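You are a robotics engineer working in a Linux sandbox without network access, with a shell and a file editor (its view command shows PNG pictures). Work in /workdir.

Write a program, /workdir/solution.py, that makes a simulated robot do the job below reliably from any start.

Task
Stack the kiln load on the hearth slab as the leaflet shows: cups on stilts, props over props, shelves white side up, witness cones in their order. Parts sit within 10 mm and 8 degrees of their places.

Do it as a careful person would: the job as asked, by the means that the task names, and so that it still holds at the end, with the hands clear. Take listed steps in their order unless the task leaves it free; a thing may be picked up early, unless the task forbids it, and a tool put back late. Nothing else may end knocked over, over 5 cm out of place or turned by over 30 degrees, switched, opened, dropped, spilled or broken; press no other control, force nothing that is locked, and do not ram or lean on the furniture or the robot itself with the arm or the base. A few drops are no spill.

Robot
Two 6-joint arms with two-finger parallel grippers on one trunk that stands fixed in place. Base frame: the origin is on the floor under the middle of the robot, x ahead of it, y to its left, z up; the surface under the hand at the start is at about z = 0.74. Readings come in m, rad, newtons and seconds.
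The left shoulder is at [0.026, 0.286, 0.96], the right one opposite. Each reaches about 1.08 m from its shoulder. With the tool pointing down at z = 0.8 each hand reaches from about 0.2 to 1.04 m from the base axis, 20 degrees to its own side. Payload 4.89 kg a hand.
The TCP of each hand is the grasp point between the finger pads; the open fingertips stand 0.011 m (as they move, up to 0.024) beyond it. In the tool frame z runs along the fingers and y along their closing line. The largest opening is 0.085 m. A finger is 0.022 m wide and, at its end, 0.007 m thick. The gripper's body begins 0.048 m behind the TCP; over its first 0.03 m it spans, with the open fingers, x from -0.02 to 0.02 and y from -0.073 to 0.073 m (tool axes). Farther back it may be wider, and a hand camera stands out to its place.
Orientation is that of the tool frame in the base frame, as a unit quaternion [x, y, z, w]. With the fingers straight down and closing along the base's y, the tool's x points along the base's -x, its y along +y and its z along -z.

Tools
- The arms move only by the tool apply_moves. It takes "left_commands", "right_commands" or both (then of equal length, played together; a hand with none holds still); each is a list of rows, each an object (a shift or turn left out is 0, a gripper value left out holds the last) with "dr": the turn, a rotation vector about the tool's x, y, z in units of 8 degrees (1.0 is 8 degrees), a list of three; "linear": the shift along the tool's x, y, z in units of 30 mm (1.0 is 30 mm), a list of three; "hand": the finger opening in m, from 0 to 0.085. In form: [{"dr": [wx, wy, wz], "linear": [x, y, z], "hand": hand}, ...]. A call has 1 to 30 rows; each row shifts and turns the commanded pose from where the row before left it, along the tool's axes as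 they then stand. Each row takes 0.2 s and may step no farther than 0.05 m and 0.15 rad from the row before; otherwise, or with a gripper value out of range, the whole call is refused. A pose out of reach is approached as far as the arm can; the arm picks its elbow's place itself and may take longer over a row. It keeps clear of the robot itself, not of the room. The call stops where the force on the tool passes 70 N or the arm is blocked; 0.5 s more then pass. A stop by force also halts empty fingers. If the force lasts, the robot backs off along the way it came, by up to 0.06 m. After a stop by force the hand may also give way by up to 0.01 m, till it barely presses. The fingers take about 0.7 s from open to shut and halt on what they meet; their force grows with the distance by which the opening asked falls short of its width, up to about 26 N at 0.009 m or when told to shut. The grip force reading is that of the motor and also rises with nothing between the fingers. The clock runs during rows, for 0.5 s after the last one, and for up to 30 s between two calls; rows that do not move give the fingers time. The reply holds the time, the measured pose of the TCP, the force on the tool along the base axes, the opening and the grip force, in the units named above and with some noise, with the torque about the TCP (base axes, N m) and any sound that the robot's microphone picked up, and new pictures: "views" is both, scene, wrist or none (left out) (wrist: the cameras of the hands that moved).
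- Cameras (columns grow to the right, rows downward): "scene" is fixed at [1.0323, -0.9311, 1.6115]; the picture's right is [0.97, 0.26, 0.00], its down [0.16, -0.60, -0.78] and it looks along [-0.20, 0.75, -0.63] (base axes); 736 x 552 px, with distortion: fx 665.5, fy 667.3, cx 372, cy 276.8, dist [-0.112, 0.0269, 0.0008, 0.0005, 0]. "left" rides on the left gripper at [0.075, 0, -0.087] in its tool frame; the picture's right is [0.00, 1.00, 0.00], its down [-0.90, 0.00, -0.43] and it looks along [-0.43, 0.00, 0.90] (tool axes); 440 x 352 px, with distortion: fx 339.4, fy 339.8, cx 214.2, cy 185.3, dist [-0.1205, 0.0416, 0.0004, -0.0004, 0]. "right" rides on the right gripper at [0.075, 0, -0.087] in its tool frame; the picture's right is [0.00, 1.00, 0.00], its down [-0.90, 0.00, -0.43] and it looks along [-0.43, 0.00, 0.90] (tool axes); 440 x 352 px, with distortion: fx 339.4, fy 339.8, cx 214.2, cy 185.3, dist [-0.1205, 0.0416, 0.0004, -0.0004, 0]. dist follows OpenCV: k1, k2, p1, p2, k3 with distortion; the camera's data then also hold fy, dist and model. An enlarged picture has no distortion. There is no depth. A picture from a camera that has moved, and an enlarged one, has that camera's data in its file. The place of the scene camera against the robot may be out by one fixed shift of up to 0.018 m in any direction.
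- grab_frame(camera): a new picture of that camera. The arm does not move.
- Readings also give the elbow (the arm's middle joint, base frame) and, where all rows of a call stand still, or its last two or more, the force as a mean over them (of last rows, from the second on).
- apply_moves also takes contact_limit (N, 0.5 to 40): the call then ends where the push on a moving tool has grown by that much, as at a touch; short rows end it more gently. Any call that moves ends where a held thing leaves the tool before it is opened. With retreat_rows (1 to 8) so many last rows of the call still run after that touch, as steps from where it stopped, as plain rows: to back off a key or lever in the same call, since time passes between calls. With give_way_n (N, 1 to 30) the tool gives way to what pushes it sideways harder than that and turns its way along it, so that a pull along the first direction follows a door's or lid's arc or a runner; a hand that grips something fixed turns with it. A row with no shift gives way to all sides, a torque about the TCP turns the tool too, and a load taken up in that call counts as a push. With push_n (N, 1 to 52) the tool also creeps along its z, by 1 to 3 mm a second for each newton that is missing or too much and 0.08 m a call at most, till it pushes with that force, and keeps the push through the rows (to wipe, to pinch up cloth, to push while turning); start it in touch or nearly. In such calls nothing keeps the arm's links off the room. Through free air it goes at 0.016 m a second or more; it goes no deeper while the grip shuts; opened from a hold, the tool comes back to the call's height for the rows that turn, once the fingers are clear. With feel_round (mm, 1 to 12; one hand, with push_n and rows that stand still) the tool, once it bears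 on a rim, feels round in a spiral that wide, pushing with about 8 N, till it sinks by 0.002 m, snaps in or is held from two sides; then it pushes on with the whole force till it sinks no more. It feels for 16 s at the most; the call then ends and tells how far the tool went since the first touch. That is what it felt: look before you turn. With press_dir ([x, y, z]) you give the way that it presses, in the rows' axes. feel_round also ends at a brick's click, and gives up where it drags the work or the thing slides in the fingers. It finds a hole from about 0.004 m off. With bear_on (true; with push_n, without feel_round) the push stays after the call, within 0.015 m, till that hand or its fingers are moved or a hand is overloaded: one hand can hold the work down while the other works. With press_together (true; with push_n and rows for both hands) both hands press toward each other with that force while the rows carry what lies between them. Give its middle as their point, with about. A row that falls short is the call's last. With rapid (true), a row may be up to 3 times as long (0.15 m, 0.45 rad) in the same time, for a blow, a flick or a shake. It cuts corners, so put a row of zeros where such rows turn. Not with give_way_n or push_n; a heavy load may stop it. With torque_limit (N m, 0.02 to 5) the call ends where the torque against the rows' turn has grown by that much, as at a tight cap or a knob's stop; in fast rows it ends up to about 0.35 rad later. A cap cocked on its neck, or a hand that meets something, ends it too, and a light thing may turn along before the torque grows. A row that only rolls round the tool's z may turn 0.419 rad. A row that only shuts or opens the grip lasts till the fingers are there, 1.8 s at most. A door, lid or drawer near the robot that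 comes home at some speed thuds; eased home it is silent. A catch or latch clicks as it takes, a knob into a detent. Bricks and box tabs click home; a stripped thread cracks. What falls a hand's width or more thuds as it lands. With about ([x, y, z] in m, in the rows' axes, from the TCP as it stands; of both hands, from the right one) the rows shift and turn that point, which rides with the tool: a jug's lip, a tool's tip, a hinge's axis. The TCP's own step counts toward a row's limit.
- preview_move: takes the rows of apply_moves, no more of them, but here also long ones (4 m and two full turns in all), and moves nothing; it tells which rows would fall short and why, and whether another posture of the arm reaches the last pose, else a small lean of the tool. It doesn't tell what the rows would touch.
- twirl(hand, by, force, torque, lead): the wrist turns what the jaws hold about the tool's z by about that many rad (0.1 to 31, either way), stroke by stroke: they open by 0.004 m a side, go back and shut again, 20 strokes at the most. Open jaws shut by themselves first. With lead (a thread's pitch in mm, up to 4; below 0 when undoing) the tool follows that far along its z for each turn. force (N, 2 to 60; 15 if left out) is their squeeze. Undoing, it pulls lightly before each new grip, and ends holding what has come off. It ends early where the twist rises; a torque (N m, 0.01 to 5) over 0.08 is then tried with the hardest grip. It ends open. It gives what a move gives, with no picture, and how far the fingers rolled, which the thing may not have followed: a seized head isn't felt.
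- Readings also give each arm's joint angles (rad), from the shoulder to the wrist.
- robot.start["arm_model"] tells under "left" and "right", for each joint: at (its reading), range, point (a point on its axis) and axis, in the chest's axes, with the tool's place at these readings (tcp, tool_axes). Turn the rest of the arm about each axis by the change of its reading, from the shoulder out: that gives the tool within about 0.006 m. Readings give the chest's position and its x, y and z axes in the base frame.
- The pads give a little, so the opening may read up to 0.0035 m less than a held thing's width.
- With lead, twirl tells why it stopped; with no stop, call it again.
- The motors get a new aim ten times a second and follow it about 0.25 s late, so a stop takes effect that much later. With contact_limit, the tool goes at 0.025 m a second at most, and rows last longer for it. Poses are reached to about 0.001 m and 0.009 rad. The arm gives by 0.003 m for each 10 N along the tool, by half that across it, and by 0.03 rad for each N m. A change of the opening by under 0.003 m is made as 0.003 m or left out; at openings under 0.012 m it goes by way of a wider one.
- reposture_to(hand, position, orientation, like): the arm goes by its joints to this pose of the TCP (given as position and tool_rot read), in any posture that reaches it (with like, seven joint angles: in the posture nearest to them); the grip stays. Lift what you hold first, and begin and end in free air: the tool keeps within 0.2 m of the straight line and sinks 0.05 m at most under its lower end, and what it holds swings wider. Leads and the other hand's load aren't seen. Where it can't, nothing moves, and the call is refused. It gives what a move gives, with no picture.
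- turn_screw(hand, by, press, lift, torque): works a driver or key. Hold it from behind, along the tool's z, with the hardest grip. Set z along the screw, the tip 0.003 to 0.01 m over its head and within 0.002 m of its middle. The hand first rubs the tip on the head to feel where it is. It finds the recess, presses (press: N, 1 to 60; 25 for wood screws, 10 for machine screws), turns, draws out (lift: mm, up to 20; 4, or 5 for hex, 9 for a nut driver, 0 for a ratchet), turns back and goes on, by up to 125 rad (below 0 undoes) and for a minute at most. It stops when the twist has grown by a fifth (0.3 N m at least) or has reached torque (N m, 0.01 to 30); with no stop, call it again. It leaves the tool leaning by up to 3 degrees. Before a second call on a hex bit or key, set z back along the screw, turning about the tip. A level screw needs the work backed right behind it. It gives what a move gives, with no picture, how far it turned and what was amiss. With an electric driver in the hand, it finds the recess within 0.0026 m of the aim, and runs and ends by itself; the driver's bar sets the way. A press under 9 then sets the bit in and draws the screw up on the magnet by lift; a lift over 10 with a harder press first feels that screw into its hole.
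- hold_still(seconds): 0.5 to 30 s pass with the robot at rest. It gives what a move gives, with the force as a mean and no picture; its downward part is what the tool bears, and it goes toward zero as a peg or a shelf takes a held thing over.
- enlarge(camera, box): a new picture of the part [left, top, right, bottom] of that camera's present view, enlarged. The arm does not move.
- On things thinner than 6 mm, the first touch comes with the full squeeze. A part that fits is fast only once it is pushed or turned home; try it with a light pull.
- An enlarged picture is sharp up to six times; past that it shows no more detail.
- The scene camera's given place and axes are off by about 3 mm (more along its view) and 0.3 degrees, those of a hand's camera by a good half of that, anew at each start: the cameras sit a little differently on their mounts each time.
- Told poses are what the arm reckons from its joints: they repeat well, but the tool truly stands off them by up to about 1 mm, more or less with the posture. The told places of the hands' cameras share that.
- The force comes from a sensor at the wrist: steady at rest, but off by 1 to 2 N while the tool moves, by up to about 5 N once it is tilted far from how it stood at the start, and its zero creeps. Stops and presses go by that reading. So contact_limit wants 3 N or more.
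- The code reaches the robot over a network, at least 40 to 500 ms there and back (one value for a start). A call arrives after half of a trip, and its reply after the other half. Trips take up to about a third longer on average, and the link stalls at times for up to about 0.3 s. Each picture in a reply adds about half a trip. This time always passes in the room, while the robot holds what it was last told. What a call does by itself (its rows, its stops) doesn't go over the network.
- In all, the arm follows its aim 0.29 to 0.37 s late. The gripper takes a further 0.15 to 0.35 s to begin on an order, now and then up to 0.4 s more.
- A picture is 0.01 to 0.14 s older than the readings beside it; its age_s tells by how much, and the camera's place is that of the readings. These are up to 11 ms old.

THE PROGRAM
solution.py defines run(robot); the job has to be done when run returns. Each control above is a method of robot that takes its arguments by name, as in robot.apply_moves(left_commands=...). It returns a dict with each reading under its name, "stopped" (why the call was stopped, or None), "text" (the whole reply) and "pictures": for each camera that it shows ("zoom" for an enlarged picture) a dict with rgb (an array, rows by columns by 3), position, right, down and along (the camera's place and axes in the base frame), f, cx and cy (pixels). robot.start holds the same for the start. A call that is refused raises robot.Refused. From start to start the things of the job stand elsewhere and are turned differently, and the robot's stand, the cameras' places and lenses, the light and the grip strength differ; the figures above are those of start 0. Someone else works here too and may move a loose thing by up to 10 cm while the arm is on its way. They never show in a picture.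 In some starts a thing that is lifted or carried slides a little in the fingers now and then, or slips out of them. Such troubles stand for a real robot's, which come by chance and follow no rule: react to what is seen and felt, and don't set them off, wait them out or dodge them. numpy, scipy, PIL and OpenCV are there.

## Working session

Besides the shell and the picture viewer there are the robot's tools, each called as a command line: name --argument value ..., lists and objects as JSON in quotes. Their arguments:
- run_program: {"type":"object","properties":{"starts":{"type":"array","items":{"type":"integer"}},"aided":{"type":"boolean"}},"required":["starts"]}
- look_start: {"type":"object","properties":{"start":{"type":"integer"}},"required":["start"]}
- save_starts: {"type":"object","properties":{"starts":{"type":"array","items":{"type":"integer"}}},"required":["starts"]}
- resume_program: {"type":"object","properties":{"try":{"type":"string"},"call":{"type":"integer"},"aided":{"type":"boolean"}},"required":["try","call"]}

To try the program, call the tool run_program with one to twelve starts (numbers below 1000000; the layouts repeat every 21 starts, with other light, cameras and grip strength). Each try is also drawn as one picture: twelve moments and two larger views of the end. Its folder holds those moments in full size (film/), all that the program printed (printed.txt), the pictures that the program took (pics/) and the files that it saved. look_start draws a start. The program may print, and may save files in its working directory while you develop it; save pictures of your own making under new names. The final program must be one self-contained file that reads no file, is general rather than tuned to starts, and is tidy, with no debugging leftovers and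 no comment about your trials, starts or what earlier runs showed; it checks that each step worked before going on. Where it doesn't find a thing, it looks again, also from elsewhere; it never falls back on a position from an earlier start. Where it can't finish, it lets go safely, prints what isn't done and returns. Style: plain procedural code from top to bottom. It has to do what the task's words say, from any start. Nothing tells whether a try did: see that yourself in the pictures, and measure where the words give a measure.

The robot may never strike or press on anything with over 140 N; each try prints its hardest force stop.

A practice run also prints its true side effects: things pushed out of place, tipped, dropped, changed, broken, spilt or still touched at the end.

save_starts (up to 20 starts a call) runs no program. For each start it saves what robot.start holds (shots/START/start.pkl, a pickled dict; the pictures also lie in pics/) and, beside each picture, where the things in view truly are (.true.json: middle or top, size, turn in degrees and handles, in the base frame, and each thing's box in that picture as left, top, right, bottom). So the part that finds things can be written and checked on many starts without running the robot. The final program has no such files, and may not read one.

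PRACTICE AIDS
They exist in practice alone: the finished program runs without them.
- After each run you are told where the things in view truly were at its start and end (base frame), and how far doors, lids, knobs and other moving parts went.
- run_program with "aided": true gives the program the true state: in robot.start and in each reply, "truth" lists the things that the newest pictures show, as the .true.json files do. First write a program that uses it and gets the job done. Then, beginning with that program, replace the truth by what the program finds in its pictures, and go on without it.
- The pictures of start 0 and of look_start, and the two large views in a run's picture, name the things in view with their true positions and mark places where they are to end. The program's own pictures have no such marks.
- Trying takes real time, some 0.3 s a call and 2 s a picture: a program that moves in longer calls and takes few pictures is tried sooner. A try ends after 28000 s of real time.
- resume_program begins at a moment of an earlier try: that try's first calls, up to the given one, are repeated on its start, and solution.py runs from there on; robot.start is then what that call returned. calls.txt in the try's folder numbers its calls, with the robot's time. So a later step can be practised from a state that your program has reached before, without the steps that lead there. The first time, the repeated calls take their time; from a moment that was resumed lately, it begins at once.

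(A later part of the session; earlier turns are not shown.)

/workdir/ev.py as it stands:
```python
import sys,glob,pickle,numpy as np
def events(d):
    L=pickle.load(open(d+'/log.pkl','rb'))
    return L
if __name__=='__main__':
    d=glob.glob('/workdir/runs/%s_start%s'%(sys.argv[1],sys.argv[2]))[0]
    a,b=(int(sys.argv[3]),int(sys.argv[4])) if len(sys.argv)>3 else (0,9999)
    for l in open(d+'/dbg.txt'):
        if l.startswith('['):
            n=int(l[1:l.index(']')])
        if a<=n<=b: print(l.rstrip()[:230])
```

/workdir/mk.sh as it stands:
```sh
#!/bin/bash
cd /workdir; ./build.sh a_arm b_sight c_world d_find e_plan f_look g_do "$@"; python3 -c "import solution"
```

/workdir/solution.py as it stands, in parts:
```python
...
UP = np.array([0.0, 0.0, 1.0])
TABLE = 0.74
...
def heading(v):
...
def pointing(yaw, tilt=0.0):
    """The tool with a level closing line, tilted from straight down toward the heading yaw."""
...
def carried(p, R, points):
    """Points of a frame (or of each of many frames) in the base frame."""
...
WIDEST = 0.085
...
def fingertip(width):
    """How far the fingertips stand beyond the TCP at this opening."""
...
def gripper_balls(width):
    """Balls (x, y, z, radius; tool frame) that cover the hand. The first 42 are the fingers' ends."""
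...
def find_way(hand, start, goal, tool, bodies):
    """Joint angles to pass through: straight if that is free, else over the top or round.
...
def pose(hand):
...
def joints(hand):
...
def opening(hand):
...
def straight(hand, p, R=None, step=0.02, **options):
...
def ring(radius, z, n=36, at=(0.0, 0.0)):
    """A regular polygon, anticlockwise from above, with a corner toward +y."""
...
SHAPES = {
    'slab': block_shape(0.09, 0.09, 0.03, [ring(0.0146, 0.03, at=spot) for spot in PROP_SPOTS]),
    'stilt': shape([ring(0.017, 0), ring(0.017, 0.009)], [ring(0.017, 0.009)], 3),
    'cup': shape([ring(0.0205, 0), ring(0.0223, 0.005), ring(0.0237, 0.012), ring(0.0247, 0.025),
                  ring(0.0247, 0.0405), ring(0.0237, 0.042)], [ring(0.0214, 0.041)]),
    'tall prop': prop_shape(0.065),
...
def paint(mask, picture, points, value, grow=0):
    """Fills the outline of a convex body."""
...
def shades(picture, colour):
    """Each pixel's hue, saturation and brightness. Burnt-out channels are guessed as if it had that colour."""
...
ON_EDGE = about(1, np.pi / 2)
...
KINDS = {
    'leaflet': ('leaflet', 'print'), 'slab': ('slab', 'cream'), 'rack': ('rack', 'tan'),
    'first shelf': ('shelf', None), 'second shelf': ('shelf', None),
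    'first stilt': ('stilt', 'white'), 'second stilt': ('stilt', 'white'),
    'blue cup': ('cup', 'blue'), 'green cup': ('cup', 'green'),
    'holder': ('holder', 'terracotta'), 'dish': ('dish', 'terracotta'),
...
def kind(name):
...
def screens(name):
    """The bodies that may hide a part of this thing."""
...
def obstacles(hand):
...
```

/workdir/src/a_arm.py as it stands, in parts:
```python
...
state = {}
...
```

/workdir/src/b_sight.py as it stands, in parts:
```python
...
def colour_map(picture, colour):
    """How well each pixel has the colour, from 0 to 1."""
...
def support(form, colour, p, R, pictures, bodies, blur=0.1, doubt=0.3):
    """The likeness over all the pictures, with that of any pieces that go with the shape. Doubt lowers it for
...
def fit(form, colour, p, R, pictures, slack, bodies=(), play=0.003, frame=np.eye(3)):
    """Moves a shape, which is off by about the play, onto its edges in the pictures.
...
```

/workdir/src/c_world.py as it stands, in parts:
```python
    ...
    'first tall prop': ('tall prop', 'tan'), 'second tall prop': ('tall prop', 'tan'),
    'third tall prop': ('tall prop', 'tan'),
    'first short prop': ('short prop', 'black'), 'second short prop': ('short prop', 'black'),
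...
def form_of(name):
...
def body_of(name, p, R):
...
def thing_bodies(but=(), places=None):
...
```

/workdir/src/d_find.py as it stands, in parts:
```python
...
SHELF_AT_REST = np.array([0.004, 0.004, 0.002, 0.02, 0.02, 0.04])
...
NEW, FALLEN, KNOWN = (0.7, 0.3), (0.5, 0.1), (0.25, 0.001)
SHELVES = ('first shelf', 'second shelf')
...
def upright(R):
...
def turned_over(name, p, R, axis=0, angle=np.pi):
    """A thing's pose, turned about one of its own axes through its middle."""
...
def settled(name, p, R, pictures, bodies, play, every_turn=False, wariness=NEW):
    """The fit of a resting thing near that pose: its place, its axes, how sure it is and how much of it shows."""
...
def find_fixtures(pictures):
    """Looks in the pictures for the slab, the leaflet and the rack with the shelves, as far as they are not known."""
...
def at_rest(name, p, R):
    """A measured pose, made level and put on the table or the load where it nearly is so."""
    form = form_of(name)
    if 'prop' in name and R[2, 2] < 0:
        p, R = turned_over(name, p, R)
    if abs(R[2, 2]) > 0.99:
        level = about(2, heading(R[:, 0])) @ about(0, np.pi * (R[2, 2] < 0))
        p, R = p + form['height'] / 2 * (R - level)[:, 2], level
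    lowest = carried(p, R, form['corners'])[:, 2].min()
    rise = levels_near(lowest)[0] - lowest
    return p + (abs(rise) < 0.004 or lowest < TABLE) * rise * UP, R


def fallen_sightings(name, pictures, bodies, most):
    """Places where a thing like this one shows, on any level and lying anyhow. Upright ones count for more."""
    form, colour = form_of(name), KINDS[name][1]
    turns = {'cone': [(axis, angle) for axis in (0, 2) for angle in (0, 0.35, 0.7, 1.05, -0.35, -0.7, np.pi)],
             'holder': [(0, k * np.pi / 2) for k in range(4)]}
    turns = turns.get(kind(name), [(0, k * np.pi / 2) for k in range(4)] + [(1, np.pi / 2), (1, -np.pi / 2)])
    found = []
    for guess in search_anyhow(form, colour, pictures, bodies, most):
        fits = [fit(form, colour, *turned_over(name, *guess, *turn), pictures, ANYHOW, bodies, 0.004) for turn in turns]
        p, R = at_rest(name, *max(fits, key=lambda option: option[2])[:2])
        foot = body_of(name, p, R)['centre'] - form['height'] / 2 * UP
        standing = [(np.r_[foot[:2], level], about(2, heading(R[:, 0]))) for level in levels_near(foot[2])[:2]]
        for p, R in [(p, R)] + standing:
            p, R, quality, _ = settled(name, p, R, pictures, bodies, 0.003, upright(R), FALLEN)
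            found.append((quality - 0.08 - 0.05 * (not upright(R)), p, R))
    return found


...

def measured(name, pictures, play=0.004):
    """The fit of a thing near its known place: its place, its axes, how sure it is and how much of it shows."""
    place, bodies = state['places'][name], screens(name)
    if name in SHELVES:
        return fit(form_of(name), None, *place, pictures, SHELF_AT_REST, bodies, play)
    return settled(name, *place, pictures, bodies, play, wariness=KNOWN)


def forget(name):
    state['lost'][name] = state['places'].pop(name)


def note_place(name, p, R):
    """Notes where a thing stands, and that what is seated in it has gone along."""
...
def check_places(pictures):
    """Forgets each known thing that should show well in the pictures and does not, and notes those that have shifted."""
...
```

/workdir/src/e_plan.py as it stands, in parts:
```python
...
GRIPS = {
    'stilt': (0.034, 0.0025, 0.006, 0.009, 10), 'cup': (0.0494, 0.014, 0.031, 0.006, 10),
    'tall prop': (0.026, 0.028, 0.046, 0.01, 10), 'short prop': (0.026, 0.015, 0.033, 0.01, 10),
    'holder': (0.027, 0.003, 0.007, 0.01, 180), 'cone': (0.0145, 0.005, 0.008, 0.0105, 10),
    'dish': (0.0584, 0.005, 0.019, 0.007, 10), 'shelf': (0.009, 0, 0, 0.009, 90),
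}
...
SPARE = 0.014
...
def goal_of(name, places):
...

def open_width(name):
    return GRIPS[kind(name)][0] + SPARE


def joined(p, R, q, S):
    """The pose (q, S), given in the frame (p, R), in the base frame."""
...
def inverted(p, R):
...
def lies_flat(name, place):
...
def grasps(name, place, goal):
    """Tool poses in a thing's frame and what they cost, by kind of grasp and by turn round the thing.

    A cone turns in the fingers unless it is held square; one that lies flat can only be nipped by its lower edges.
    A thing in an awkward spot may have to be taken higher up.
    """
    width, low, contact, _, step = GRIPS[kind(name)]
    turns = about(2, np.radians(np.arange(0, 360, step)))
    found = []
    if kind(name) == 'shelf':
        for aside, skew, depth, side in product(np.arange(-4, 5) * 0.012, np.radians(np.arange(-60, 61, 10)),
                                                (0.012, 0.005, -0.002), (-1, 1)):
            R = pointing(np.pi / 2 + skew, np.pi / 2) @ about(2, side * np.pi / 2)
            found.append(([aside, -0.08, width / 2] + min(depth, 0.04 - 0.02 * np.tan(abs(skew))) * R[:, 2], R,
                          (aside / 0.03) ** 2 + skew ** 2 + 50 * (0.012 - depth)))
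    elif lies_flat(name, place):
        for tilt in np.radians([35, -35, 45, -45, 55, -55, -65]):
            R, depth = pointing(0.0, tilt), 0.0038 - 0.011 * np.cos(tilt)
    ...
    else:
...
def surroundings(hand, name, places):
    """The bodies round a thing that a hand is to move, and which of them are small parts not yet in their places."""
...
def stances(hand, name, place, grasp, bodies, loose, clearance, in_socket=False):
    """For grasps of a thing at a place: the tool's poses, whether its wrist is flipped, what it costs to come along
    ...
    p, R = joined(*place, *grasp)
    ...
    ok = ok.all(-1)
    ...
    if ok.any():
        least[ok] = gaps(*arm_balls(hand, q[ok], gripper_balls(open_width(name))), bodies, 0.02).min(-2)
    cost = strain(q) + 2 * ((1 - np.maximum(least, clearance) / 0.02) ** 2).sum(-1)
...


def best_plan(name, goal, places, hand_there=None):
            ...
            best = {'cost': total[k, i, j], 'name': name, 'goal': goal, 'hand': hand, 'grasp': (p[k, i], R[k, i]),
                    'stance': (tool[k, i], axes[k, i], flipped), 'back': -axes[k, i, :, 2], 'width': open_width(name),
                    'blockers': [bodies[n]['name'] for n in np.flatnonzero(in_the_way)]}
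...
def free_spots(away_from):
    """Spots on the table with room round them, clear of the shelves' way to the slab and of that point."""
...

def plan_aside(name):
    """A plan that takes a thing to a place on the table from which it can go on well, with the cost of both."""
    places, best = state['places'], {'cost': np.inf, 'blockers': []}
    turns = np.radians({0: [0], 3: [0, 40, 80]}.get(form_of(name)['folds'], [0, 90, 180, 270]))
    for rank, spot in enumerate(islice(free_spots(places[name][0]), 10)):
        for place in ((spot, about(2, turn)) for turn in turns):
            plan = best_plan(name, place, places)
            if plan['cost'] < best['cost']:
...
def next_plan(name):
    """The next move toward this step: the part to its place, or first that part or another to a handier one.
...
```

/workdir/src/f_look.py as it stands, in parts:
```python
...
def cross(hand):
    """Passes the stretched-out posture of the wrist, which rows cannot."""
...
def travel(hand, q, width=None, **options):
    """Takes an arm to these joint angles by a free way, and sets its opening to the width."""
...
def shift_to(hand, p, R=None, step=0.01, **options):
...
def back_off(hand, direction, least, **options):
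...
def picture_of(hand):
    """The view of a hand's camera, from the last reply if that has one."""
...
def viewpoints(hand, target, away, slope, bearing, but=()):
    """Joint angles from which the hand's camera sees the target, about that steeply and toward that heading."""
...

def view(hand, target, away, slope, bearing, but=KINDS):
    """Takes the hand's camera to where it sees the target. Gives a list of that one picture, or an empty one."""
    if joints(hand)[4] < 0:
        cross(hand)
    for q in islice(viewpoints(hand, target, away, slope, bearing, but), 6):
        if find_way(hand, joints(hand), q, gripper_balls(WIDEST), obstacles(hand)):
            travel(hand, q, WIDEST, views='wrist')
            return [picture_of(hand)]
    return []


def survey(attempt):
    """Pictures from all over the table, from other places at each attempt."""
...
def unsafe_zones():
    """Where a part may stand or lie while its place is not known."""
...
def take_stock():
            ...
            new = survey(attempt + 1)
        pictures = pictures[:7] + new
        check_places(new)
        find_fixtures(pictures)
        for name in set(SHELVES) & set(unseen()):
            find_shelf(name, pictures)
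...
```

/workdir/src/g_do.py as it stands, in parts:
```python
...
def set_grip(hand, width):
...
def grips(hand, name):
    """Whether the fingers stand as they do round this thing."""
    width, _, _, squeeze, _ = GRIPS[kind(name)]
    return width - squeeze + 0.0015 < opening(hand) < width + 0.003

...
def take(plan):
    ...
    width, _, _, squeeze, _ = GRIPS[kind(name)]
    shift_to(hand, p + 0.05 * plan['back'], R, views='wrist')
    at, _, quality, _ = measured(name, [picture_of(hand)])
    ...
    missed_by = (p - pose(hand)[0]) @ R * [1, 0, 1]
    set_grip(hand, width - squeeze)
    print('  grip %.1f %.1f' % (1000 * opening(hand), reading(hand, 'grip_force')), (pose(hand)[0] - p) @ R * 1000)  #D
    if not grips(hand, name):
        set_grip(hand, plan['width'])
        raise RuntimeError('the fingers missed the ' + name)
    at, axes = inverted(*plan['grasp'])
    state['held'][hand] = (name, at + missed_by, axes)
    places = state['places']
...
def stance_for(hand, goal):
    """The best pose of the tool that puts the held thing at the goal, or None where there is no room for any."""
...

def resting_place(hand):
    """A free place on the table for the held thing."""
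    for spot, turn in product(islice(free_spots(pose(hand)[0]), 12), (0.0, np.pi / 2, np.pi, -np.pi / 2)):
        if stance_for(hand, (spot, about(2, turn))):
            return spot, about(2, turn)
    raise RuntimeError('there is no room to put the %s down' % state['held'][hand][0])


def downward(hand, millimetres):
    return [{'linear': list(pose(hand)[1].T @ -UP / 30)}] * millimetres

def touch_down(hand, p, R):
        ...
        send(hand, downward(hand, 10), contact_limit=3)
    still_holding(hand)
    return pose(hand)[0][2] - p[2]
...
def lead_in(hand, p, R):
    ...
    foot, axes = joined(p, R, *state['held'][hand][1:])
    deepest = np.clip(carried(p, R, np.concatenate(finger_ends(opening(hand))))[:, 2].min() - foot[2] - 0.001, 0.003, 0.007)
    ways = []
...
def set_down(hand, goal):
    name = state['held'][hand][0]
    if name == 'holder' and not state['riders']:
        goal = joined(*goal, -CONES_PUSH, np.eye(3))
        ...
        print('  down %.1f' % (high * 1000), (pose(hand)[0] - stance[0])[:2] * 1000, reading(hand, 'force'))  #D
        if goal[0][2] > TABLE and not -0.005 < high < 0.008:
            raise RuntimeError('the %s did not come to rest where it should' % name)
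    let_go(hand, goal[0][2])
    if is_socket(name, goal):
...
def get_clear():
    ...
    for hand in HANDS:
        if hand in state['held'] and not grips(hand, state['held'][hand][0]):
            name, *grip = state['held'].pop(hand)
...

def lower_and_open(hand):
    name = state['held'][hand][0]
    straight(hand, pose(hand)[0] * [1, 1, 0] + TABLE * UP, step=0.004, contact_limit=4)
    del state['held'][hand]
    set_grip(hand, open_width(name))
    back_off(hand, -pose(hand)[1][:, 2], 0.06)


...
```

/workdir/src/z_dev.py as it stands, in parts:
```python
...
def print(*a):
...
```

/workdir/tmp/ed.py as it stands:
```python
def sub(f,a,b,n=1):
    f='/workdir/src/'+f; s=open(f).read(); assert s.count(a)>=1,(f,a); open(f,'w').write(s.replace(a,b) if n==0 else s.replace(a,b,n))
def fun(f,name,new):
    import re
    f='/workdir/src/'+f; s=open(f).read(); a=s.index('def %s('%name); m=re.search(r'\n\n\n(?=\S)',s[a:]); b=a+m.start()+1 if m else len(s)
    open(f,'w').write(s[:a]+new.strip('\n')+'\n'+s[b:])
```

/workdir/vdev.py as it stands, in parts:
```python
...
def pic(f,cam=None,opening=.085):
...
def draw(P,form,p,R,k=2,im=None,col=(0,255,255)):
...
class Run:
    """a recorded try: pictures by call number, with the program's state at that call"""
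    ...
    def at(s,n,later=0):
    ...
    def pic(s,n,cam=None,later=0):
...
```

```bash
cd /workdir && python3 - <<'E'
from vdev import *
np.set_printoptions(precision=1,suppress=True,linewidth=200)
r=Run('043_start153')
ns=[n for n in sorted(r.num) if 98<=n<=101]
Ps=[r.pic(n) for n in ns]; r.at(101)
print(ns,list(S.state['places']))
name='third tall prop'; p=np.array([.785,-.065,.77]); R=np.eye(3)
print(S.settled(name,p,R,Ps,S.thing_bodies(),.003,True,S.FALLEN)[2:], S.support(S.form_of(name),'tan',p[None],R[None],Ps,S.thing_bodies(),doubt=.1), S.fit(S.form_of(name),'tan',p,R,Ps,S.RESTING,S.thing_bodies())[2:])
for q,pp,RR in S.fallen_sightings(name,Ps,S.thing_bodies(),9): 
    if q>.2: print('%.2f'%q,pp*1000,RR[2,2])
ims=[np.vstack([draw(P,S.form_of(name),p,R,1),(S.colour_map(P,'tan')[...,None].repeat(3,2)*255).astype(np.uint8)]) for P in Ps]
Image.fromarray(np.hstack(ims)).save('tmp/o.png')
E
```

```text
[99, 100, 101] ['slab', 'leaflet', 'rack', 'first shelf', 'second shelf', 'first short prop', 'second short prop', 'holder', 'third short prop', 'pink cone', 'purple cone', 'yellow cone', 'dish', 'first stilt', 'second stilt', 'blue cup', 'green cup', 'first tall prop', 'second tall prop']
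(np.float64(0.6709210549994412), np.float64(1.0)) [0.4] (np.float64(0.7974933017364892), np.float64(1.0))
0.47 [905.  120.  769.9] 0.4227516621148116
0.42 [ 859.5 -186.9  752.9] 0.048418481747520475
0.23 [ 837.5 -167.9  740. ] 1.0
0.43 [958.   75.5 761.5] 0.22148015488116846
0.24 [ 830.7 -138.9  744.5] 0.9298535348162049
0.26 [651.6 114.8 746.9] 0.8248420807761635
0.42 [ 847.9 -176.   771.3] 0.0649229465931976
0.27 [792.8   9.4 803.2] 0.49550285552863654
0.36 [813.6  36.2 783. ] 1.0
```

View /workdir/tmp/o.png

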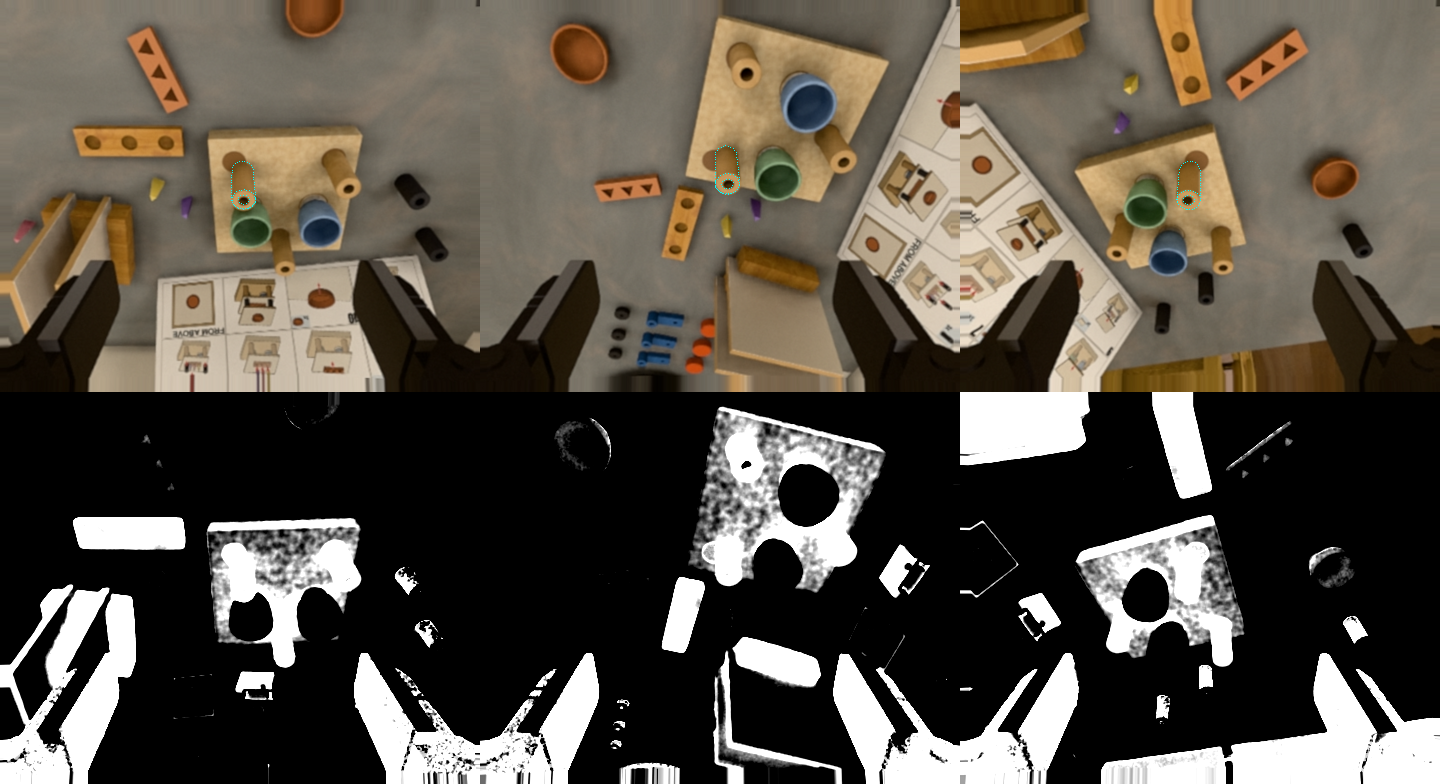

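```bash
cd /workdir && python3 - <<'E'
from vdev import *
np.set_printoptions(precision=3,suppress=True,linewidth=200)
r=Run('043_start153')
for n in range(167,177): print(n,r.L[n]['call'],r.L[n].get('pictures'),np.array(r.L[n]['right_position']),np.array(r.L[n]['right_joint angles']))
r.at(172,1); S.state['unknown']=S.unsafe_zones()
spot=S.state['lost']['third tall prop'][0]; target=np.r_[spot[:2],.75]; print(spot)
for b in (170,80,10,-80):
    qs=list(S.islice(S.viewpoints('right',target,.32,66,b,S.KINDS),6)); print(b,len(qs))
r=Run('043_start137'); r.at(283); 
S.state['places']['second short prop']=r.L[284]['state']['lost']['second short prop']; S.state['unknown']=[]
name='second short prop'; pl=S.state['places']; print(pl[name])
goal=S.goal_of(name,pl); p,R,cost=S.grasps(name,pl[name],goal)
for hand in S.HANDS:
  for place in (pl[name],S.turned_over(name,*pl[name])):
    b,loose=S.surroundings(hand,name,pl)
    t=S.stances(hand,name,place,(p,R),b,loose,.005); l=S.stances(hand,name,goal,(p,R),b,loose,.005)
    print(hand); print(t[3].min(1)); print(l[3].min(1))
print(np.degrees(np.arctan2(R[:,0,0,2],-R[:,0,2,2])))
E
```

```text
167 apply_moves ['right'] [ 0.711 -0.206  1.102] [ 0.122  0.438  0.     1.134  1.573  1.573 -1.187]
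168 apply_moves ['right'] [0.899 0.027 0.85 ] [ 0.176  1.121  0.     0.918  2.508  0.857 -2.395]
169 apply_moves [] [0.9   0.028 0.96 ] [ 0.178  1.002  0.     0.857  2.328  0.859 -2.393]
170 apply_moves ['right'] [0.833 0.043 1.004] [ 0.372  1.018  0.     0.442  1.618  1.501 -0.408]
171 apply_moves ['right'] [0.781 0.118 0.993] [0.527 0.965 0.    0.6   1.794 1.7   0.51 ]
172 apply_moves ['right'] [0.844 0.008 0.994] [ 0.304  0.93   0.     0.653  1.773  1.401 -0.724]
173 apply_moves ['right'] [0.833 0.043 1.004] [ 0.372  1.019  0.     0.442  1.618  1.503 -0.414]
174 apply_moves ['right'] [0.781 0.118 0.994] [0.525 0.965 0.    0.599 1.794 1.698 0.513]
175 apply_moves ['right'] [0.844 0.008 0.993] [ 0.3    0.925  0.     0.667  1.787  1.395 -0.73 ]
176 apply_moves ['right'] [0.833 0.044 1.004] [ 0.372  1.023  0.     0.431  1.613  1.497 -0.405]
[0.908 0.118 0.769]
170 0
80 0
10 0
-80 0
(array([0.665, 0.056, 0.753]), array([[ 0.285,  0.279,  0.917],
       [-0.657, -0.64 ,  0.399],
       [ 0.698, -0.716,  0.   ]]))
right
[inf inf inf inf inf inf inf inf inf inf inf inf inf inf inf inf inf inf inf inf inf inf inf inf inf inf inf inf inf inf inf inf inf inf inf inf inf inf inf inf inf inf]
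[0.001 0.    0.    0.    0.    0.    0.    0.    0.    0.    0.    0.    0.    0.    0.    0.023 0.    0.199 0.156 2.351 1.198 0.    0.    0.    0.    0.    0.    0.    0.    0.    0.    0.    0.
 0.    0.    0.    0.    0.    0.162 0.153 0.674 0.67 ]
right
[inf inf inf inf inf inf inf inf inf inf inf inf inf inf inf inf inf inf inf inf inf inf inf inf inf inf inf inf inf inf inf inf inf inf inf inf inf inf inf inf inf inf]
[0.001 0.    0.    0.    0.    0.    0.    0.    0.    0.    0.    0.    0.    0.    0.    0.023 0.    0.199 0.156 2.351 1.198 0.    0.    0.    0.    0.    0.    0.    0.    0.    0.    0.    0.
 0.    0.    0.    0.    0.    0.162 0.153 0.674 0.67 ]
left
[inf inf inf inf inf inf inf inf inf inf inf inf inf inf inf inf inf inf inf inf inf inf inf inf inf inf inf inf inf inf inf inf inf inf inf inf inf inf inf inf inf inf]
[0.001 0.    0.    0.    0.    0.    0.    0.    0.    0.    0.    0.    0.    0.    0.    0.009 0.014 0.989 1.031   inf   inf 0.    0.    0.    0.    0.    0.    0.    0.    0.    0.    0.    0.
 0.    0.    0.    0.012 0.014 0.358 0.347 5.396 5.385]
left
[inf inf inf inf inf inf inf inf inf inf inf inf inf inf inf inf inf inf inf inf inf inf inf inf inf inf inf inf inf inf inf inf inf inf inf inf inf inf inf inf inf inf]
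[0.001 0.    0.    0.    0.    0.    0.    0.    0.    0.    0.    0.    0.    0.    0.    0.009 0.014 0.989 1.031   inf   inf 0.    0.    0.    0.    0.    0.    0.    0.    0.    0.    0.    0.
 0.    0.    0.    0.012 0.014 0.358 0.347 5.396 5.385]
[  0.  12. -12.  24. -24.  35. -35.  45.  45. -45. -45.  55.  55. -55. -55. -65. -65. -75. -75. -82. -82.   0.  12. -12.  24. -24.  35. -35.  45.  45. -45. -45.  55.  55. -55. -55. -65. -65. -75.
 -75. -82. -82.]
```

```bash
cd /workdir && python3 - <<'E'
exec(open('tmp/ed.py').read())
sub('g_do.py',"foot[2] - 0.001, 0.003, 0.007)","foot[2] - 0.0025, 0.003, 0.007)")
fun('d_find.py','measured','''
def measured(name, pictures, play=0.004):
    """The fit of a thing near its known place: its place, its axes, how sure it is and how much of it shows."""
    (p, R), bodies = state['places'][name], screens(name)
    if name in SHELVES:
        return fit(form_of(name), None, p, R, pictures, SHELF_AT_REST, bodies, play)
    there = settled(name, p, R, pictures, bodies, play, wariness=KNOWN)
    if there[2] > 0.65:
        return there
    beside = max((settled(name, p + offset, R, pictures, bodies, play, wariness=KNOWN) for offset in ring(0.007, 0, 6)),
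                 key=lambda option: option[2])
    return beside if beside[2] > max(0.6, there[2] + 0.1) else there
''')
sub('d_find.py','''def fallen_sightings(''','''def tone_down_slab(picture):
    """Takes the slab out of a picture's map of the tall props' colour, which is only a little richer than its own."""
    outline, saturation = np.zeros_like(picture['free']), shades(picture, 'tan')[1]
    paint(outline, picture, carried(*state['places']['slab'], SHAPES['slab']['corners']), 1)
    if np.sum(outline * picture['free']) > 200:
        richer = np.clip((saturation - np.median(saturation[outline * picture['free'] > 0]) - 0.04) / 0.06, 0, 1)
        colour_map(picture, 'tan')[outline > 0] *= richer[outline > 0]


def fallen_sightings(''')
fun('f_look.py','view','''
def view(hand, target, away, slope, bearing, but=KINDS):
    """Takes the hand's camera to where it sees the target. Gives a list of that one picture, or an empty one."""
    if joints(hand)[4] < 0:
        cross(hand)
    for farther in (0.0, 0.06, 0.12):
        for q in islice(viewpoints(hand, target, away + farther, slope, bearing, but), 6):
            if find_way(hand, joints(hand), q, gripper_balls(WIDEST), obstacles(hand)):
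                travel(hand, q, WIDEST, views='wrist')
                return [picture_of(hand)]
    return []
''')
sub('f_look.py',"""        pictures = pictures[:7] + new
        check_places(new)
        find_fixtures(pictures)
""","""        if not new:
            continue
        pictures = pictures[:7] + new
        check_places(new)
        find_fixtures(pictures)
        for picture in new if 'slab' in state['places'] else []:
            tone_down_slab(picture)
""")
# endwise grasps
sub('e_plan.py','''def open_width(name):
    return GRIPS[kind(name)][0] + SPARE
''','''def grip_width(name, R):
    """How wide a thing is between the fingers, where the tool has these axes in its frame."""
    return form_of(name)['height'] if np.abs(R[..., 2, 1]).max() > 0.9 else GRIPS[kind(name)][0]
''')
sub('e_plan.py',"gripper_balls(open_width(name))), bodies, 0.02)","gripper_balls(grip_width(name, grasp[1]) + SPARE)), bodies, 0.02)")
sub('e_plan.py',"'width': open_width(name),","'width': grip_width(name, R) + SPARE,")
sub('e_plan.py',"""    elif lies_flat(name, place):
        for tilt""","""    elif not upright(goal[1]):
        length = form_of(name)['height']
        for aside, side, depth in product((0.0, -0.005, 0.005, -0.01, 0.01), (-1, 1), (0.005, 0.0)):
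            R = pointing(0.0, np.pi / 2) @ about(2, side * np.pi / 2)
            found.append(([depth, aside, length / 2] - fingertip(length) * R[:, 2], R, 100 * (abs(aside) + 0.005 - depth)))
    elif lies_flat(name, place):
        for tilt""")
sub('e_plan.py',"""    A thing in an awkward spot may have to be taken higher up.
""","""    A thing in an awkward spot may have to be taken higher up. A prop that is to be laid down is held by its ends.
""")
sub('e_plan.py','''def plan_aside(name):''','''def rests(name, spot, lying):
    """Poses for a thing at a spot on the table: standing, and for a prop that is lying, lying too."""
    form = form_of(name)
    turns = about(2, np.radians({0: [0], 3: [0, 40, 80]}.get(form['folds'], [0, 90, 180, 270])))
    laid = about(2, np.radians([15, 75, 135])) @ ON_EDGE if lying and 'prop' in name else []
    return [(spot, R) for R in turns] + [(spot + form['radius'] * UP - form['height'] / 2 * R[:, 2], R) for R in laid]


def plan_aside(name):''')
sub('e_plan.py',"""    turns = np.radians({0: [0], 3: [0, 40, 80]}.get(form_of(name)['folds'], [0, 90, 180, 270]))
    for rank, spot in enumerate(islice(free_spots(places[name][0]), 10)):
        for place in ((spot, about(2, turn)) for turn in turns):
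""","""    for rank, spot in enumerate(islice(free_spots(places[name][0]), 10)):
        for place in rests(name, spot, not upright(places[name][1])):
""")
fun('g_do.py','grips','''
def grips(hand, name, R):
    """Whether the fingers stand as they do round a thing that has these axes in the tool's frame."""
    return 0.0015 - GRIPS[kind(name)][3] < opening(hand) - grip_width(name, R.T) < 0.003
''')
sub('g_do.py',"""    width, _, _, squeeze, _ = GRIPS[kind(name)]
    shift_to(hand, p + 0.05""","""    shift_to(hand, p + 0.05""")
sub('g_do.py',"""    set_grip(hand, width - squeeze)
""","""    set_grip(hand, grip_width(name, plan['grasp'][1]) - GRIPS[kind(name)][3])
    at, axes = inverted(*plan['grasp'])
""")
sub('g_do.py',"""    if not grips(hand, name):
        set_grip(hand, plan['width'])
        raise RuntimeError('the fingers missed the ' + name)
    at, axes = inverted(*plan['grasp'])
""","""    if not grips(hand, name, axes):
        set_grip(hand, plan['width'])
        raise RuntimeError('the fingers missed the ' + name)
""")
fun('g_do.py','resting_place','''
def resting_place(hand):
    """A free place on the table for the held thing."""
    name, _, R = state['held'][hand]
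    for spot in islice(free_spots(pose(hand)[0]), 12):
        for place in rests(name, spot, True):
            if stance_for(hand, place):
                return place
    raise RuntimeError('there is no room to put the %s down' % name)
''')
sub('g_do.py',"name, _, R = state['held'][hand]\n    for spot","name = state['held'][hand][0]\n    for spot")
fun('g_do.py','still_holding','''
def has_lost(hand):
    name, _, R = state['held'][hand]
    return not grips(hand, name, R)


def still_holding(hand):
    if has_lost(hand):
        raise RuntimeError('the %s has left the fingers' % state['held'][hand][0])
''')
sub('g_do.py',"if hand in state['held'] and not grips(hand, state['held'][hand][0]):","if hand in state['held'] and has_lost(hand):")
fun('g_do.py','let_go','''
def let_go(hand, goal):
    """Opens the fingers round a thing that rests at about that pose, and draws them back."""
    name, *grip = state['held'].pop(hand)
    p, R = joined(*pose(hand), *grip)
    place = state['places'][name] = (np.r_[p[:2], goal[0][2]], about(2, heading(R[:, 0])) if upright(goal[1]) else R)
    state['places'].update({part: joined(*place, *seat) for part, seat in state['riders'].items()})
    set_grip(hand, grip_width(name, grip[1].T) + SPARE)
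    back_off(hand, -pose(hand)[1][:, 2], 0.06, views='wrist')
''')
sub('g_do.py',"let_go(hand, goal[0][2])","let_go(hand, goal)")
sub('g_do.py',"if goal[0][2] > TABLE and not -0.005","if goal[0][2] > TABLE + 0.02 and not -0.005")
fun('g_do.py','lower_and_open','''
def lower_and_open(hand):
    straight(hand, pose(hand)[0] * [1, 1, 0] + TABLE * UP, step=0.004, contact_limit=4)
    del state['held'][hand]
    set_grip(hand, opening(hand) + SPARE)
    back_off(hand, -pose(hand)[1][:, 2], 0.06)
''')
E
./mk.sh z_dev; grep -n "open_width" solution.py; python3 - <<'E'
from vdev import *
import time
np.set_printoptions(precision=3,suppress=True,linewidth=200)
r=Run('043_start137'); r.at(283); 
S.state['places']['second short prop']=r.L[284]['state']['lost']['second short prop']; S.state['unknown']=[]
t=time.time(); pl=S.next_plan('second short prop'); print(pl,time.time()-t)
r=Run('043_start153')
ns=[n for n in sorted(r.num) if 98<=n<=101]
Ps=[r.pic(n) for n in ns]; r.at(101)
for P in Ps: S.tone_down_slab(P)
name='third tall prop'
for q,pp,RR in S.fallen_sightings(name,Ps,S.thing_bodies(),9): 
    if q>.3: print('%.2f'%q,pp*1000,RR[2,2])
E
```

```text
{'cost': np.float64(3.9423978784971103), 'name': 'second short prop', 'goal': (array([0.39 , 0.004, 0.753]), array([[ 0.   , -0.966,  0.259],
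       [ 0.   ,  0.259,  0.966],
       [-1.   ,  0.   ,  0.   ]])), 'hand': 'right', 'grasp': (array([0.   , 0.021, 0.025]), array([[-1.,  0., -0.],
       [ 0., -0., -1.],
       [-0., -1.,  0.]])), 'stance': (array([0.682, 0.079, 0.768]), array([[-0.285,  0.917,  0.279],
       [ 0.657,  0.399, -0.64 ],
       [-0.698,  0.   , -0.716]]), False), 'back': array([-0.279,  0.64 ,  0.716]), 'width': np.float64(0.064), 'blockers': []} 20.66320300102234
0.72 [786.027 -64.065 770.   ] 1.0
0.72 [786.027 -64.065 770.   ] 1.0
0.39 [785.99  -64.079 783.   ] 1.0
0.49 [950.728  76.921 767.547] 0.1568846724972511
0.45 [938.211  91.804 765.32 ] 0.5491100818123227
0.31 [786.123 -63.931 740.   ] 1.0
0.72 [786.017 -64.049 770.   ] 1.0
0.31 [704.587  -7.974 783.   ] 1.0
0.38 [ 897.071 -223.75   764.568] 0.2412960639566745
```

```bash
cd /workdir && python3 - <<'E'
exec(open('tmp/ed.py').read())
sub('g_do.py',"""    for spot in islice(free_spots(pose(hand)[0]), 12):
        for place in rests(name, spot, True):""","""    for lying, spot in product((False, True), islice(free_spots(pose(hand)[0]), 12)):
        for place in rests(name, spot, lying):""")
E
./mk.sh z_dev; python3 ev.py 043 149 112 140 | cut -c1-190; echo ...; python3 ev.py 043 149 278 300 | cut -c1-150; grep -h "  off " runs/04[23]*/dbg.txt | python3 -c "
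import sys,re,numpy as np
v=np.array([[float(x) for x in re.findall(r'off \[([^\]]*)\]',l)[0].split()] for l in sys.stdin]); d=np.linalg.norm(v,axis=1); print(len(d),np.percentile(d,[50,90,99]),np.sort(d)[-12:].round(1))"; python3 ev.py 043 151 60 175 | grep -v again | cut -c1-130 | grep -A14 "third tall prop [rl]" | tail -30
```

```text
[113]   look 0.79 [-0.2 -1.2  0. ] [-0.  0. -0.]
[113]   off [ 0.2 -0.6  0. ] -19.9
[116]    looked 0 []
[116] third short prop left 10.7 tilt 64 aside {'0': 10.4, '2': 5.7, 'leaflet': 0.9, 'self': 0.6}
[118]   look 0.94 [ 0.8 -0.1 -0. ] [-0. -0. -0.]
[119]   again 0.89 [-0.2 -0.1 -0. ]
[120] Trouble: a move was stopped: stopped in row 5 (left hand): the force on the tool changed by as much as was asked; the commanded pose now lies on the row's line, as far along as the too
[122] third short prop left 11.0 tilt 64 aside {'0': 7.7, '2': 5.2, 'leaflet': 0.7, 'self': 0.5}
[123]   look 0.86 [-0.3 -0.2 -0. ] [-0. -0. -0.]
[124]   again 0.88 [ 0.3 -0.  -0. ]
[126]   grip 23.9 24.7 [1.1 0.  0.3]
[131]   held 0.83 False [1.  0.3 0.4] [0.  1.4 0. ] open 23.9
[134]   down -0.0 [ 0.3 -0.3] [-3.6 -0.1  1.1]
[136]   look 0.87 [ 0.4  0.2 -0. ] [ 0. -0.  0.]
[136]   off [ 0.8 -0.1 -0. ] -150.1
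[136] first shelf right 2.4 tilt 40
[138]   look 0.95 [-0.3 -0.4 -0.3] [-0.4  0.3  0. ]
[139]   again 0.93 [-0.2 -0.4  0.8]
...
[278]    looked 0 []
[278] second shelf right 3.1 tilt 60
[280]   look 0.93 [-0.4 -0.5 -0.2] [-0.3  0.1  0.1]
[281]   again 0.93 [-0.4 -0.4 -0. ]
[283]   grip 9.1 25.7 [ 0.   0.5 -0.1]
[289]   held 0.44 True [ 4.9 -2.   2.1] [ 4.3  3.7 -2.1] open 9.1
[292]   down 5.6 [0.4 0.8] [ 0.3 -1.1 -1.9]
[295]   look 0.82 [ 3.6 -3.5  0.5] [-0.2 -0.  -0.5]
[295]   off [4.6 1.  0.5] 89.6
[295] dish right 1.2 tilt 24
[299]   look 0.91 [-1.4 -0.3  0. ] [-0.  0. -0.]
[300]   again 0.90 [0.2 0.2 0. ]
410 [0.9486833  1.83657127 4.74256182] [2.7 2.8 3.  3.4 3.4 3.5 4.7 4.7 5.8 7.  7.8 9.9]
[138] third tall prop left 6.5 tilt 63 aside {'0': 9.8, '2': 11.4, 'self': 4.9}
[143]   look 0.92 [ 1.2 -0.2  0. ] [0. 0. 0.]
[146]   grip 24.0 26.6 [-0.7 -0.  -0.3]
[154]   held 0.86 False [-0.4 -0.2 -1.4] [-0.  -0.9  0. ] open 24.0
[157]   down 0.0 [ 0.6 -0.5] [1.5 1.7 0. ]
[159]   look 0.93 [0.3 0.7 0. ] [-0. -0.  0.]
[159]   off [0.9 0.3 0. ] -79.9
[159] third tall prop right 0.0 tilt 0
[161]   look 0.86 [-1.4 -2.1 -0. ] [-0. -0. -0.]
[164]   grip 25.6 24.2 [-0.3  0.   0.2]
[166]   held 0.76 False [-0.7 -0.2  0.9] [ 0.1  0.7 -0. ] open 25.6
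[169]   down -0.2 [-0.3  0.3] [-1.3 -0.1  1.1]
[171]   look 0.78 [-0.3 -0.2  0. ] [ 0. -0.  0.]
[171]   off [ 0.1 -0.7  0. ] 50.1
[174]    looked 0 []
[174] first shelf right 6.5 tilt 40
[175]   look 0.87 [-2.5 -0.1  0.2] [ 0.2  0.1 -0.4]
```

```bash
cd /workdir && python3 ev.py 043 151 60 138 | grep -v "again\|grip" | cut -c1-130 | tail -45; python3 - <<'E'
from vdev import *
np.set_printoptions(precision=1,suppress=True,linewidth=200)
r=Run('043_start149')
P=r.pic(289); name,*grip=S.state['held']['right']; p,R=S.joined(*S.pose('right'),*grip)
print([ (t['name'],np.array(t['centre'])*1000) for t in r.L[289]['truth'] if 'shelf' in t['name']], S.body_of(name,p,R)['centre']*1000)
im=draw(P,S.form_of(name),p,R,2)
a=S.fit(S.form_of(name),None,p,R,[P],S.SHELF_IN_HAND,(),.005,S.pose('right')[1]); print(a[2:])
im=draw(P,S.form_of(name),*a[:2],2,im,(255,0,0))
Image.fromarray(im).save('tmp/o.png')
E
grep -h -A8 "shelf [rl][ie][gf]" runs/04[23]*/dbg.txt | grep held | cut -c1-100
```

```text
[64]   held 0.86 False [-0.3 -0.9 -0.3] [-0.  -1.2  0. ] open 49.3
[67]   down 0.3 [ 0.1 -0.2] [-0.4  0.7  1.5]
[69]   look 0.85 [ 1.1 -1.3  0. ] [ 0. -0.  0.]
[69]   off [-2.1 -0.5  0. ] -110.1
[69] green cup right 0.0 tilt 0
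[70]   look 0.80 [-0.  -0.4  0. ] [-0. -0. -0.]
[75]   held 0.77 False [ 0.8 -0.  -0.6] [-0.  -0.9 -0. ] open 47.4
[78]   down 0.1 [ 0.1 -0.2] [-1.2 -0.8  1.2]
[80]   look 0.83 [0.6 1.3 0. ] [-0. -0.  0.]
[80]   off [0.5 1.2 0. ] -90.2
[80] first tall prop right 0.8 tilt 24
[81]   look 0.87 [-1.6 -0.1  0. ] [-0. -0.  0.]
[86]    !! call 86 TEST DROP first tall prop []
[86] Trouble: a move was stopped: TEST DROP first tall prop
[90]    check blue cup 0.00 1.00 [0.2 1.6 0. ]
[90]    found blue cup 0.75 [831.2  24.5 791. ] tilt 0
[90]    looked 0 ['first tall prop']
[94]    found first tall prop 0.56 [842.4 -31.3 785.1] tilt 86
[94]    looked 1 []
[94] blue cup right 2.3 tilt 12
[95]   look 0.84 [ 0.6 -0.1  0. ] [-0. -0.  0.]
[100]   held 0.87 False [ 0.4 -0.9 -0.7] [-0.  -0.8  0. ] open 49.6
[103]   down 0.2 [ 0.2 -0.4] [-0.3 -0.5  1.2]
[105]   look 0.85 [ 0.1 -0.6  0. ] [ 0. -0.  0.]
[105]   off [-1.   0.2  0. ] -79.9
[105] first tall prop right 2.3 tilt 49
[106]   look 0.73 [ 0.5 -3.6 -0. ] [0.  0.  0.8]
[112]   held 0.72 False [-0.3 -0.1  0.3] [-0.   0.5 -0. ] open 24.0
[115]   down 3.7 [0.  0.2] [-2.6 -0.8 -0.2]
[117]   look 0.75 [-1.7  3.8  0. ] [ 0. -0.  0.]
[117]   off [-2.7 -3.9  0. ] 90.0
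[117] second tall prop right 1.2 tilt 45
[118]   look 0.86 [-1.4 -0.6 -0. ] [-0. -0. -0.]
[123]    !! call 123 TEST DROP second tall prop []
[123] Trouble: a move was stopped: TEST DROP second tall prop
[127]    found second tall prop 0.77 [794.2 147.6 802.5] tilt 0
[127]    looked 0 []
[127] second tall prop right 0.0 tilt 12
[128]   look 0.83 [-0.7  0.1  0. ] [ 0. -0.  0.]
[133]   held 0.76 False [ 0.1 -0.7  0.4] [-0.1  0.9  0. ] open 25.3
[136]   down 0.3 [-0.4 -0.6] [-0.3 -0.8  1.1]
[138]   look 0.82 [-0.  -0.5  0. ] [-0.  0.  0.]
[138]   off [0.9 0.5 0. ] 10.0
[138] third tall prop left 6.5 tilt 63 aside {'0': 9.8, '2': 11.4, 'self': 4.9}
[('kiln shelf', array([806.,  29., 839.])), ('kiln shelf', array([813.,  19., 951.]))] [807.5  27.  951.7]
(np.float64(0.40812850519211724), np.float64(0.8964285714285715))
[117]   held 0.88 False [ 1.2  0.4 -2.2] [-0.3 -0.2 -0.8] open 9.1
[239]   held 0.87 True [-4.4 -0.4  6.5] [-0.5  0.3 -0.4] open 9.1
[116]   held 0.89 True [ 2.8 -0.9  1.5] [-0.2  0.4 -0.9] open 8.8
[239]   held 0.90 True [ 2.8 -1.1  2.8] [-0.1  0.4 -1.1] open 9.2
[132]   held 0.87 True [-3.3  0.3  4.1] [ 0.  -0.8 -0.7] open 8.8
[253]   held 0.87 False [1.1 0.4 1.9] [-0.   0.3 -0.5] open 9.2
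[116]   held 0.88 False [ 0.4 -0.1  0.6] [ 0.5 -0.4 -0.5] open 9.2
[240]   held 0.91 False [0.3 0.  0.7] [ 0.6 -0.3 -0.5] open 9.2
[150]   held 0.76 True [1.5 0.2 2.8] [ 0.1 -0.3 -0.6] open 8.8
[274]   held 0.84 False [1.6 0.4 1.4] [ 0.6 -0.1 -0.9] open 9.2
[153]   held 0.87 True [ 1.  -0.6  3.8] [-0.2  1.  -0.7] open 9.1
[274]   held 0.86 True [-1.2  0.3  2.8] [ 0.9 -0.7 -0.7] open 9.1
[132]   held 0.87 True [1.6 0.8 3.6] [-0.1 -0.6 -0.6] open 9.1
[117]   held 0.87 False [1.7 0.  2.1] [-0.3 -0.2 -1.2] open 9.2
[237]   held 0.89 False [-2.   0.2  0.6] [-0.2 -0.  -1. ] open 9.2
[119]   held 0.84 False [-0.1 -0.4  0.5] [-0.1  1.  -1. ] open 9.4
[241]   held 0.86 False [-0.1 -0.6  2.9] [ 0.5  0.9 -0.8] open 9.4
[115]   held 0.90 False [-0.7 -0.2  1.2] [ 0.1  0.  -0.4] open 9.1
[248]   held 0.89 False [-0.5  0.4  1.6] [-0.6 -0.6  0. ] open 9.1
[132]   held 0.87 True [-6.3  0.3  5.9] [-0.3 -0.8 -0.7] open 8.8
[267]   held 0.92 False [-0.2 -0.   1.9] [-0.2  0.1 -0.9] open 9.2
[124]    !! call 124 stopped in row 5 (right hand): the held thing left the tool; the commanded pose
[124] Trouble: a move was stopped: stopped in row 5 (right hand): the held thing left the tool; the 
[137]   held 0.86 False [-1.6 -0.1  0.9] [-0.   0.2 -0.4] open 9.2
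[258]   held 0.89 False [-1.5  0.6  1.5] [ 0.   0.5 -0.9] open 9.2
[129]   held 0.85 False [-1.2  0.9 -0.1] [-0.7  0.9 -0.8] open 9.2
[260]   held 0.90 False [-0.1  0.2  0.5] [-0.3  1.1 -1.1] open 9.2
[147]   held 0.85 True [-4.1  0.2  1.1] [ 0.3 -0.9 -0.6] open 9.2
[286]   held 0.90 False [-2.5  0.5  0.8] [ 0.2  0.1 -0.8] open 8.7
[169]   held 0.83 False [ 2.1 -0.2  2.1] [ 0.2  1.1 -0.6] open 9.4
[116]   held 0.82 False [ 1.8 -0.7  0.8] [-0.3  0.7 -0.4] open 8.8
[246]   held 0.87 True [ 2.7 -1.   0.8] [-0.7  1.1 -0.6] open 9.2
[121]    !! call 121 stopped in row 6 (right hand): the held thing left the tool; the commanded pose
[121] Trouble: a move was stopped: stopped in row 6 (right hand): the held thing left the tool; the 
[133]   held 0.87 True [ 3.6 -0.7  1.5] [ 0.5  1.1 -0.6] open 9.2
[256]   held 0.88 False [-1.8 -0.   1.4] [-0.1 -0.  -0.7] open 9.2
[129]   held 0.88 False [0.  1.  1.8] [-0.4  0.1 -0.7] open 8.8
[394]   held 0.92 False [ 0.4  0.8 -0.7] [-0.1  0.7 -0.5] open 9.2
[117]   held 0.90 False [-0.6  0.1 -0.2] [-0.3 -1.6 -0.4] open 9.1
[252]   held 0.95 True [ 0.9 -0.5 -3.1] [ 0.   0.5 -0.6] open 9.1
[157]   held 0.83 False [-1.6 -0.  -1.7] [ 0.  -0.3 -0.6] open 9.2
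[301]   held 0.82 True [-2.6 -0.5 -1.8] [ 0.  -0.6 -1.3] open 9.2
[126]   held 0.88 True [-3.3 -1.4  1.8] [ 1.2 -1.8 -0.7] open 9.2
[261]   held 0.88 False [-2.9 -0.8 -0. ] [ 0.4 -0.3 -1. ] open 9.2
[146]   held 0.84 True [ 2.8 -0.1  2.3] [-0.1  0.8 -0.6] open 9.1
[289]   held 0.44 True [ 4.9 -2.   2.1] [ 4.3  3.7 -2.1] open 9.1
[184]   held 0.88 True [-4.4 -0.4  2.2] [ 0.6 -0.6 -0.6] open 9.3
[314]   held 0.85 True [-1.5  1.   4.7] [-0.7 -1.1  0.4] open 9.3
```

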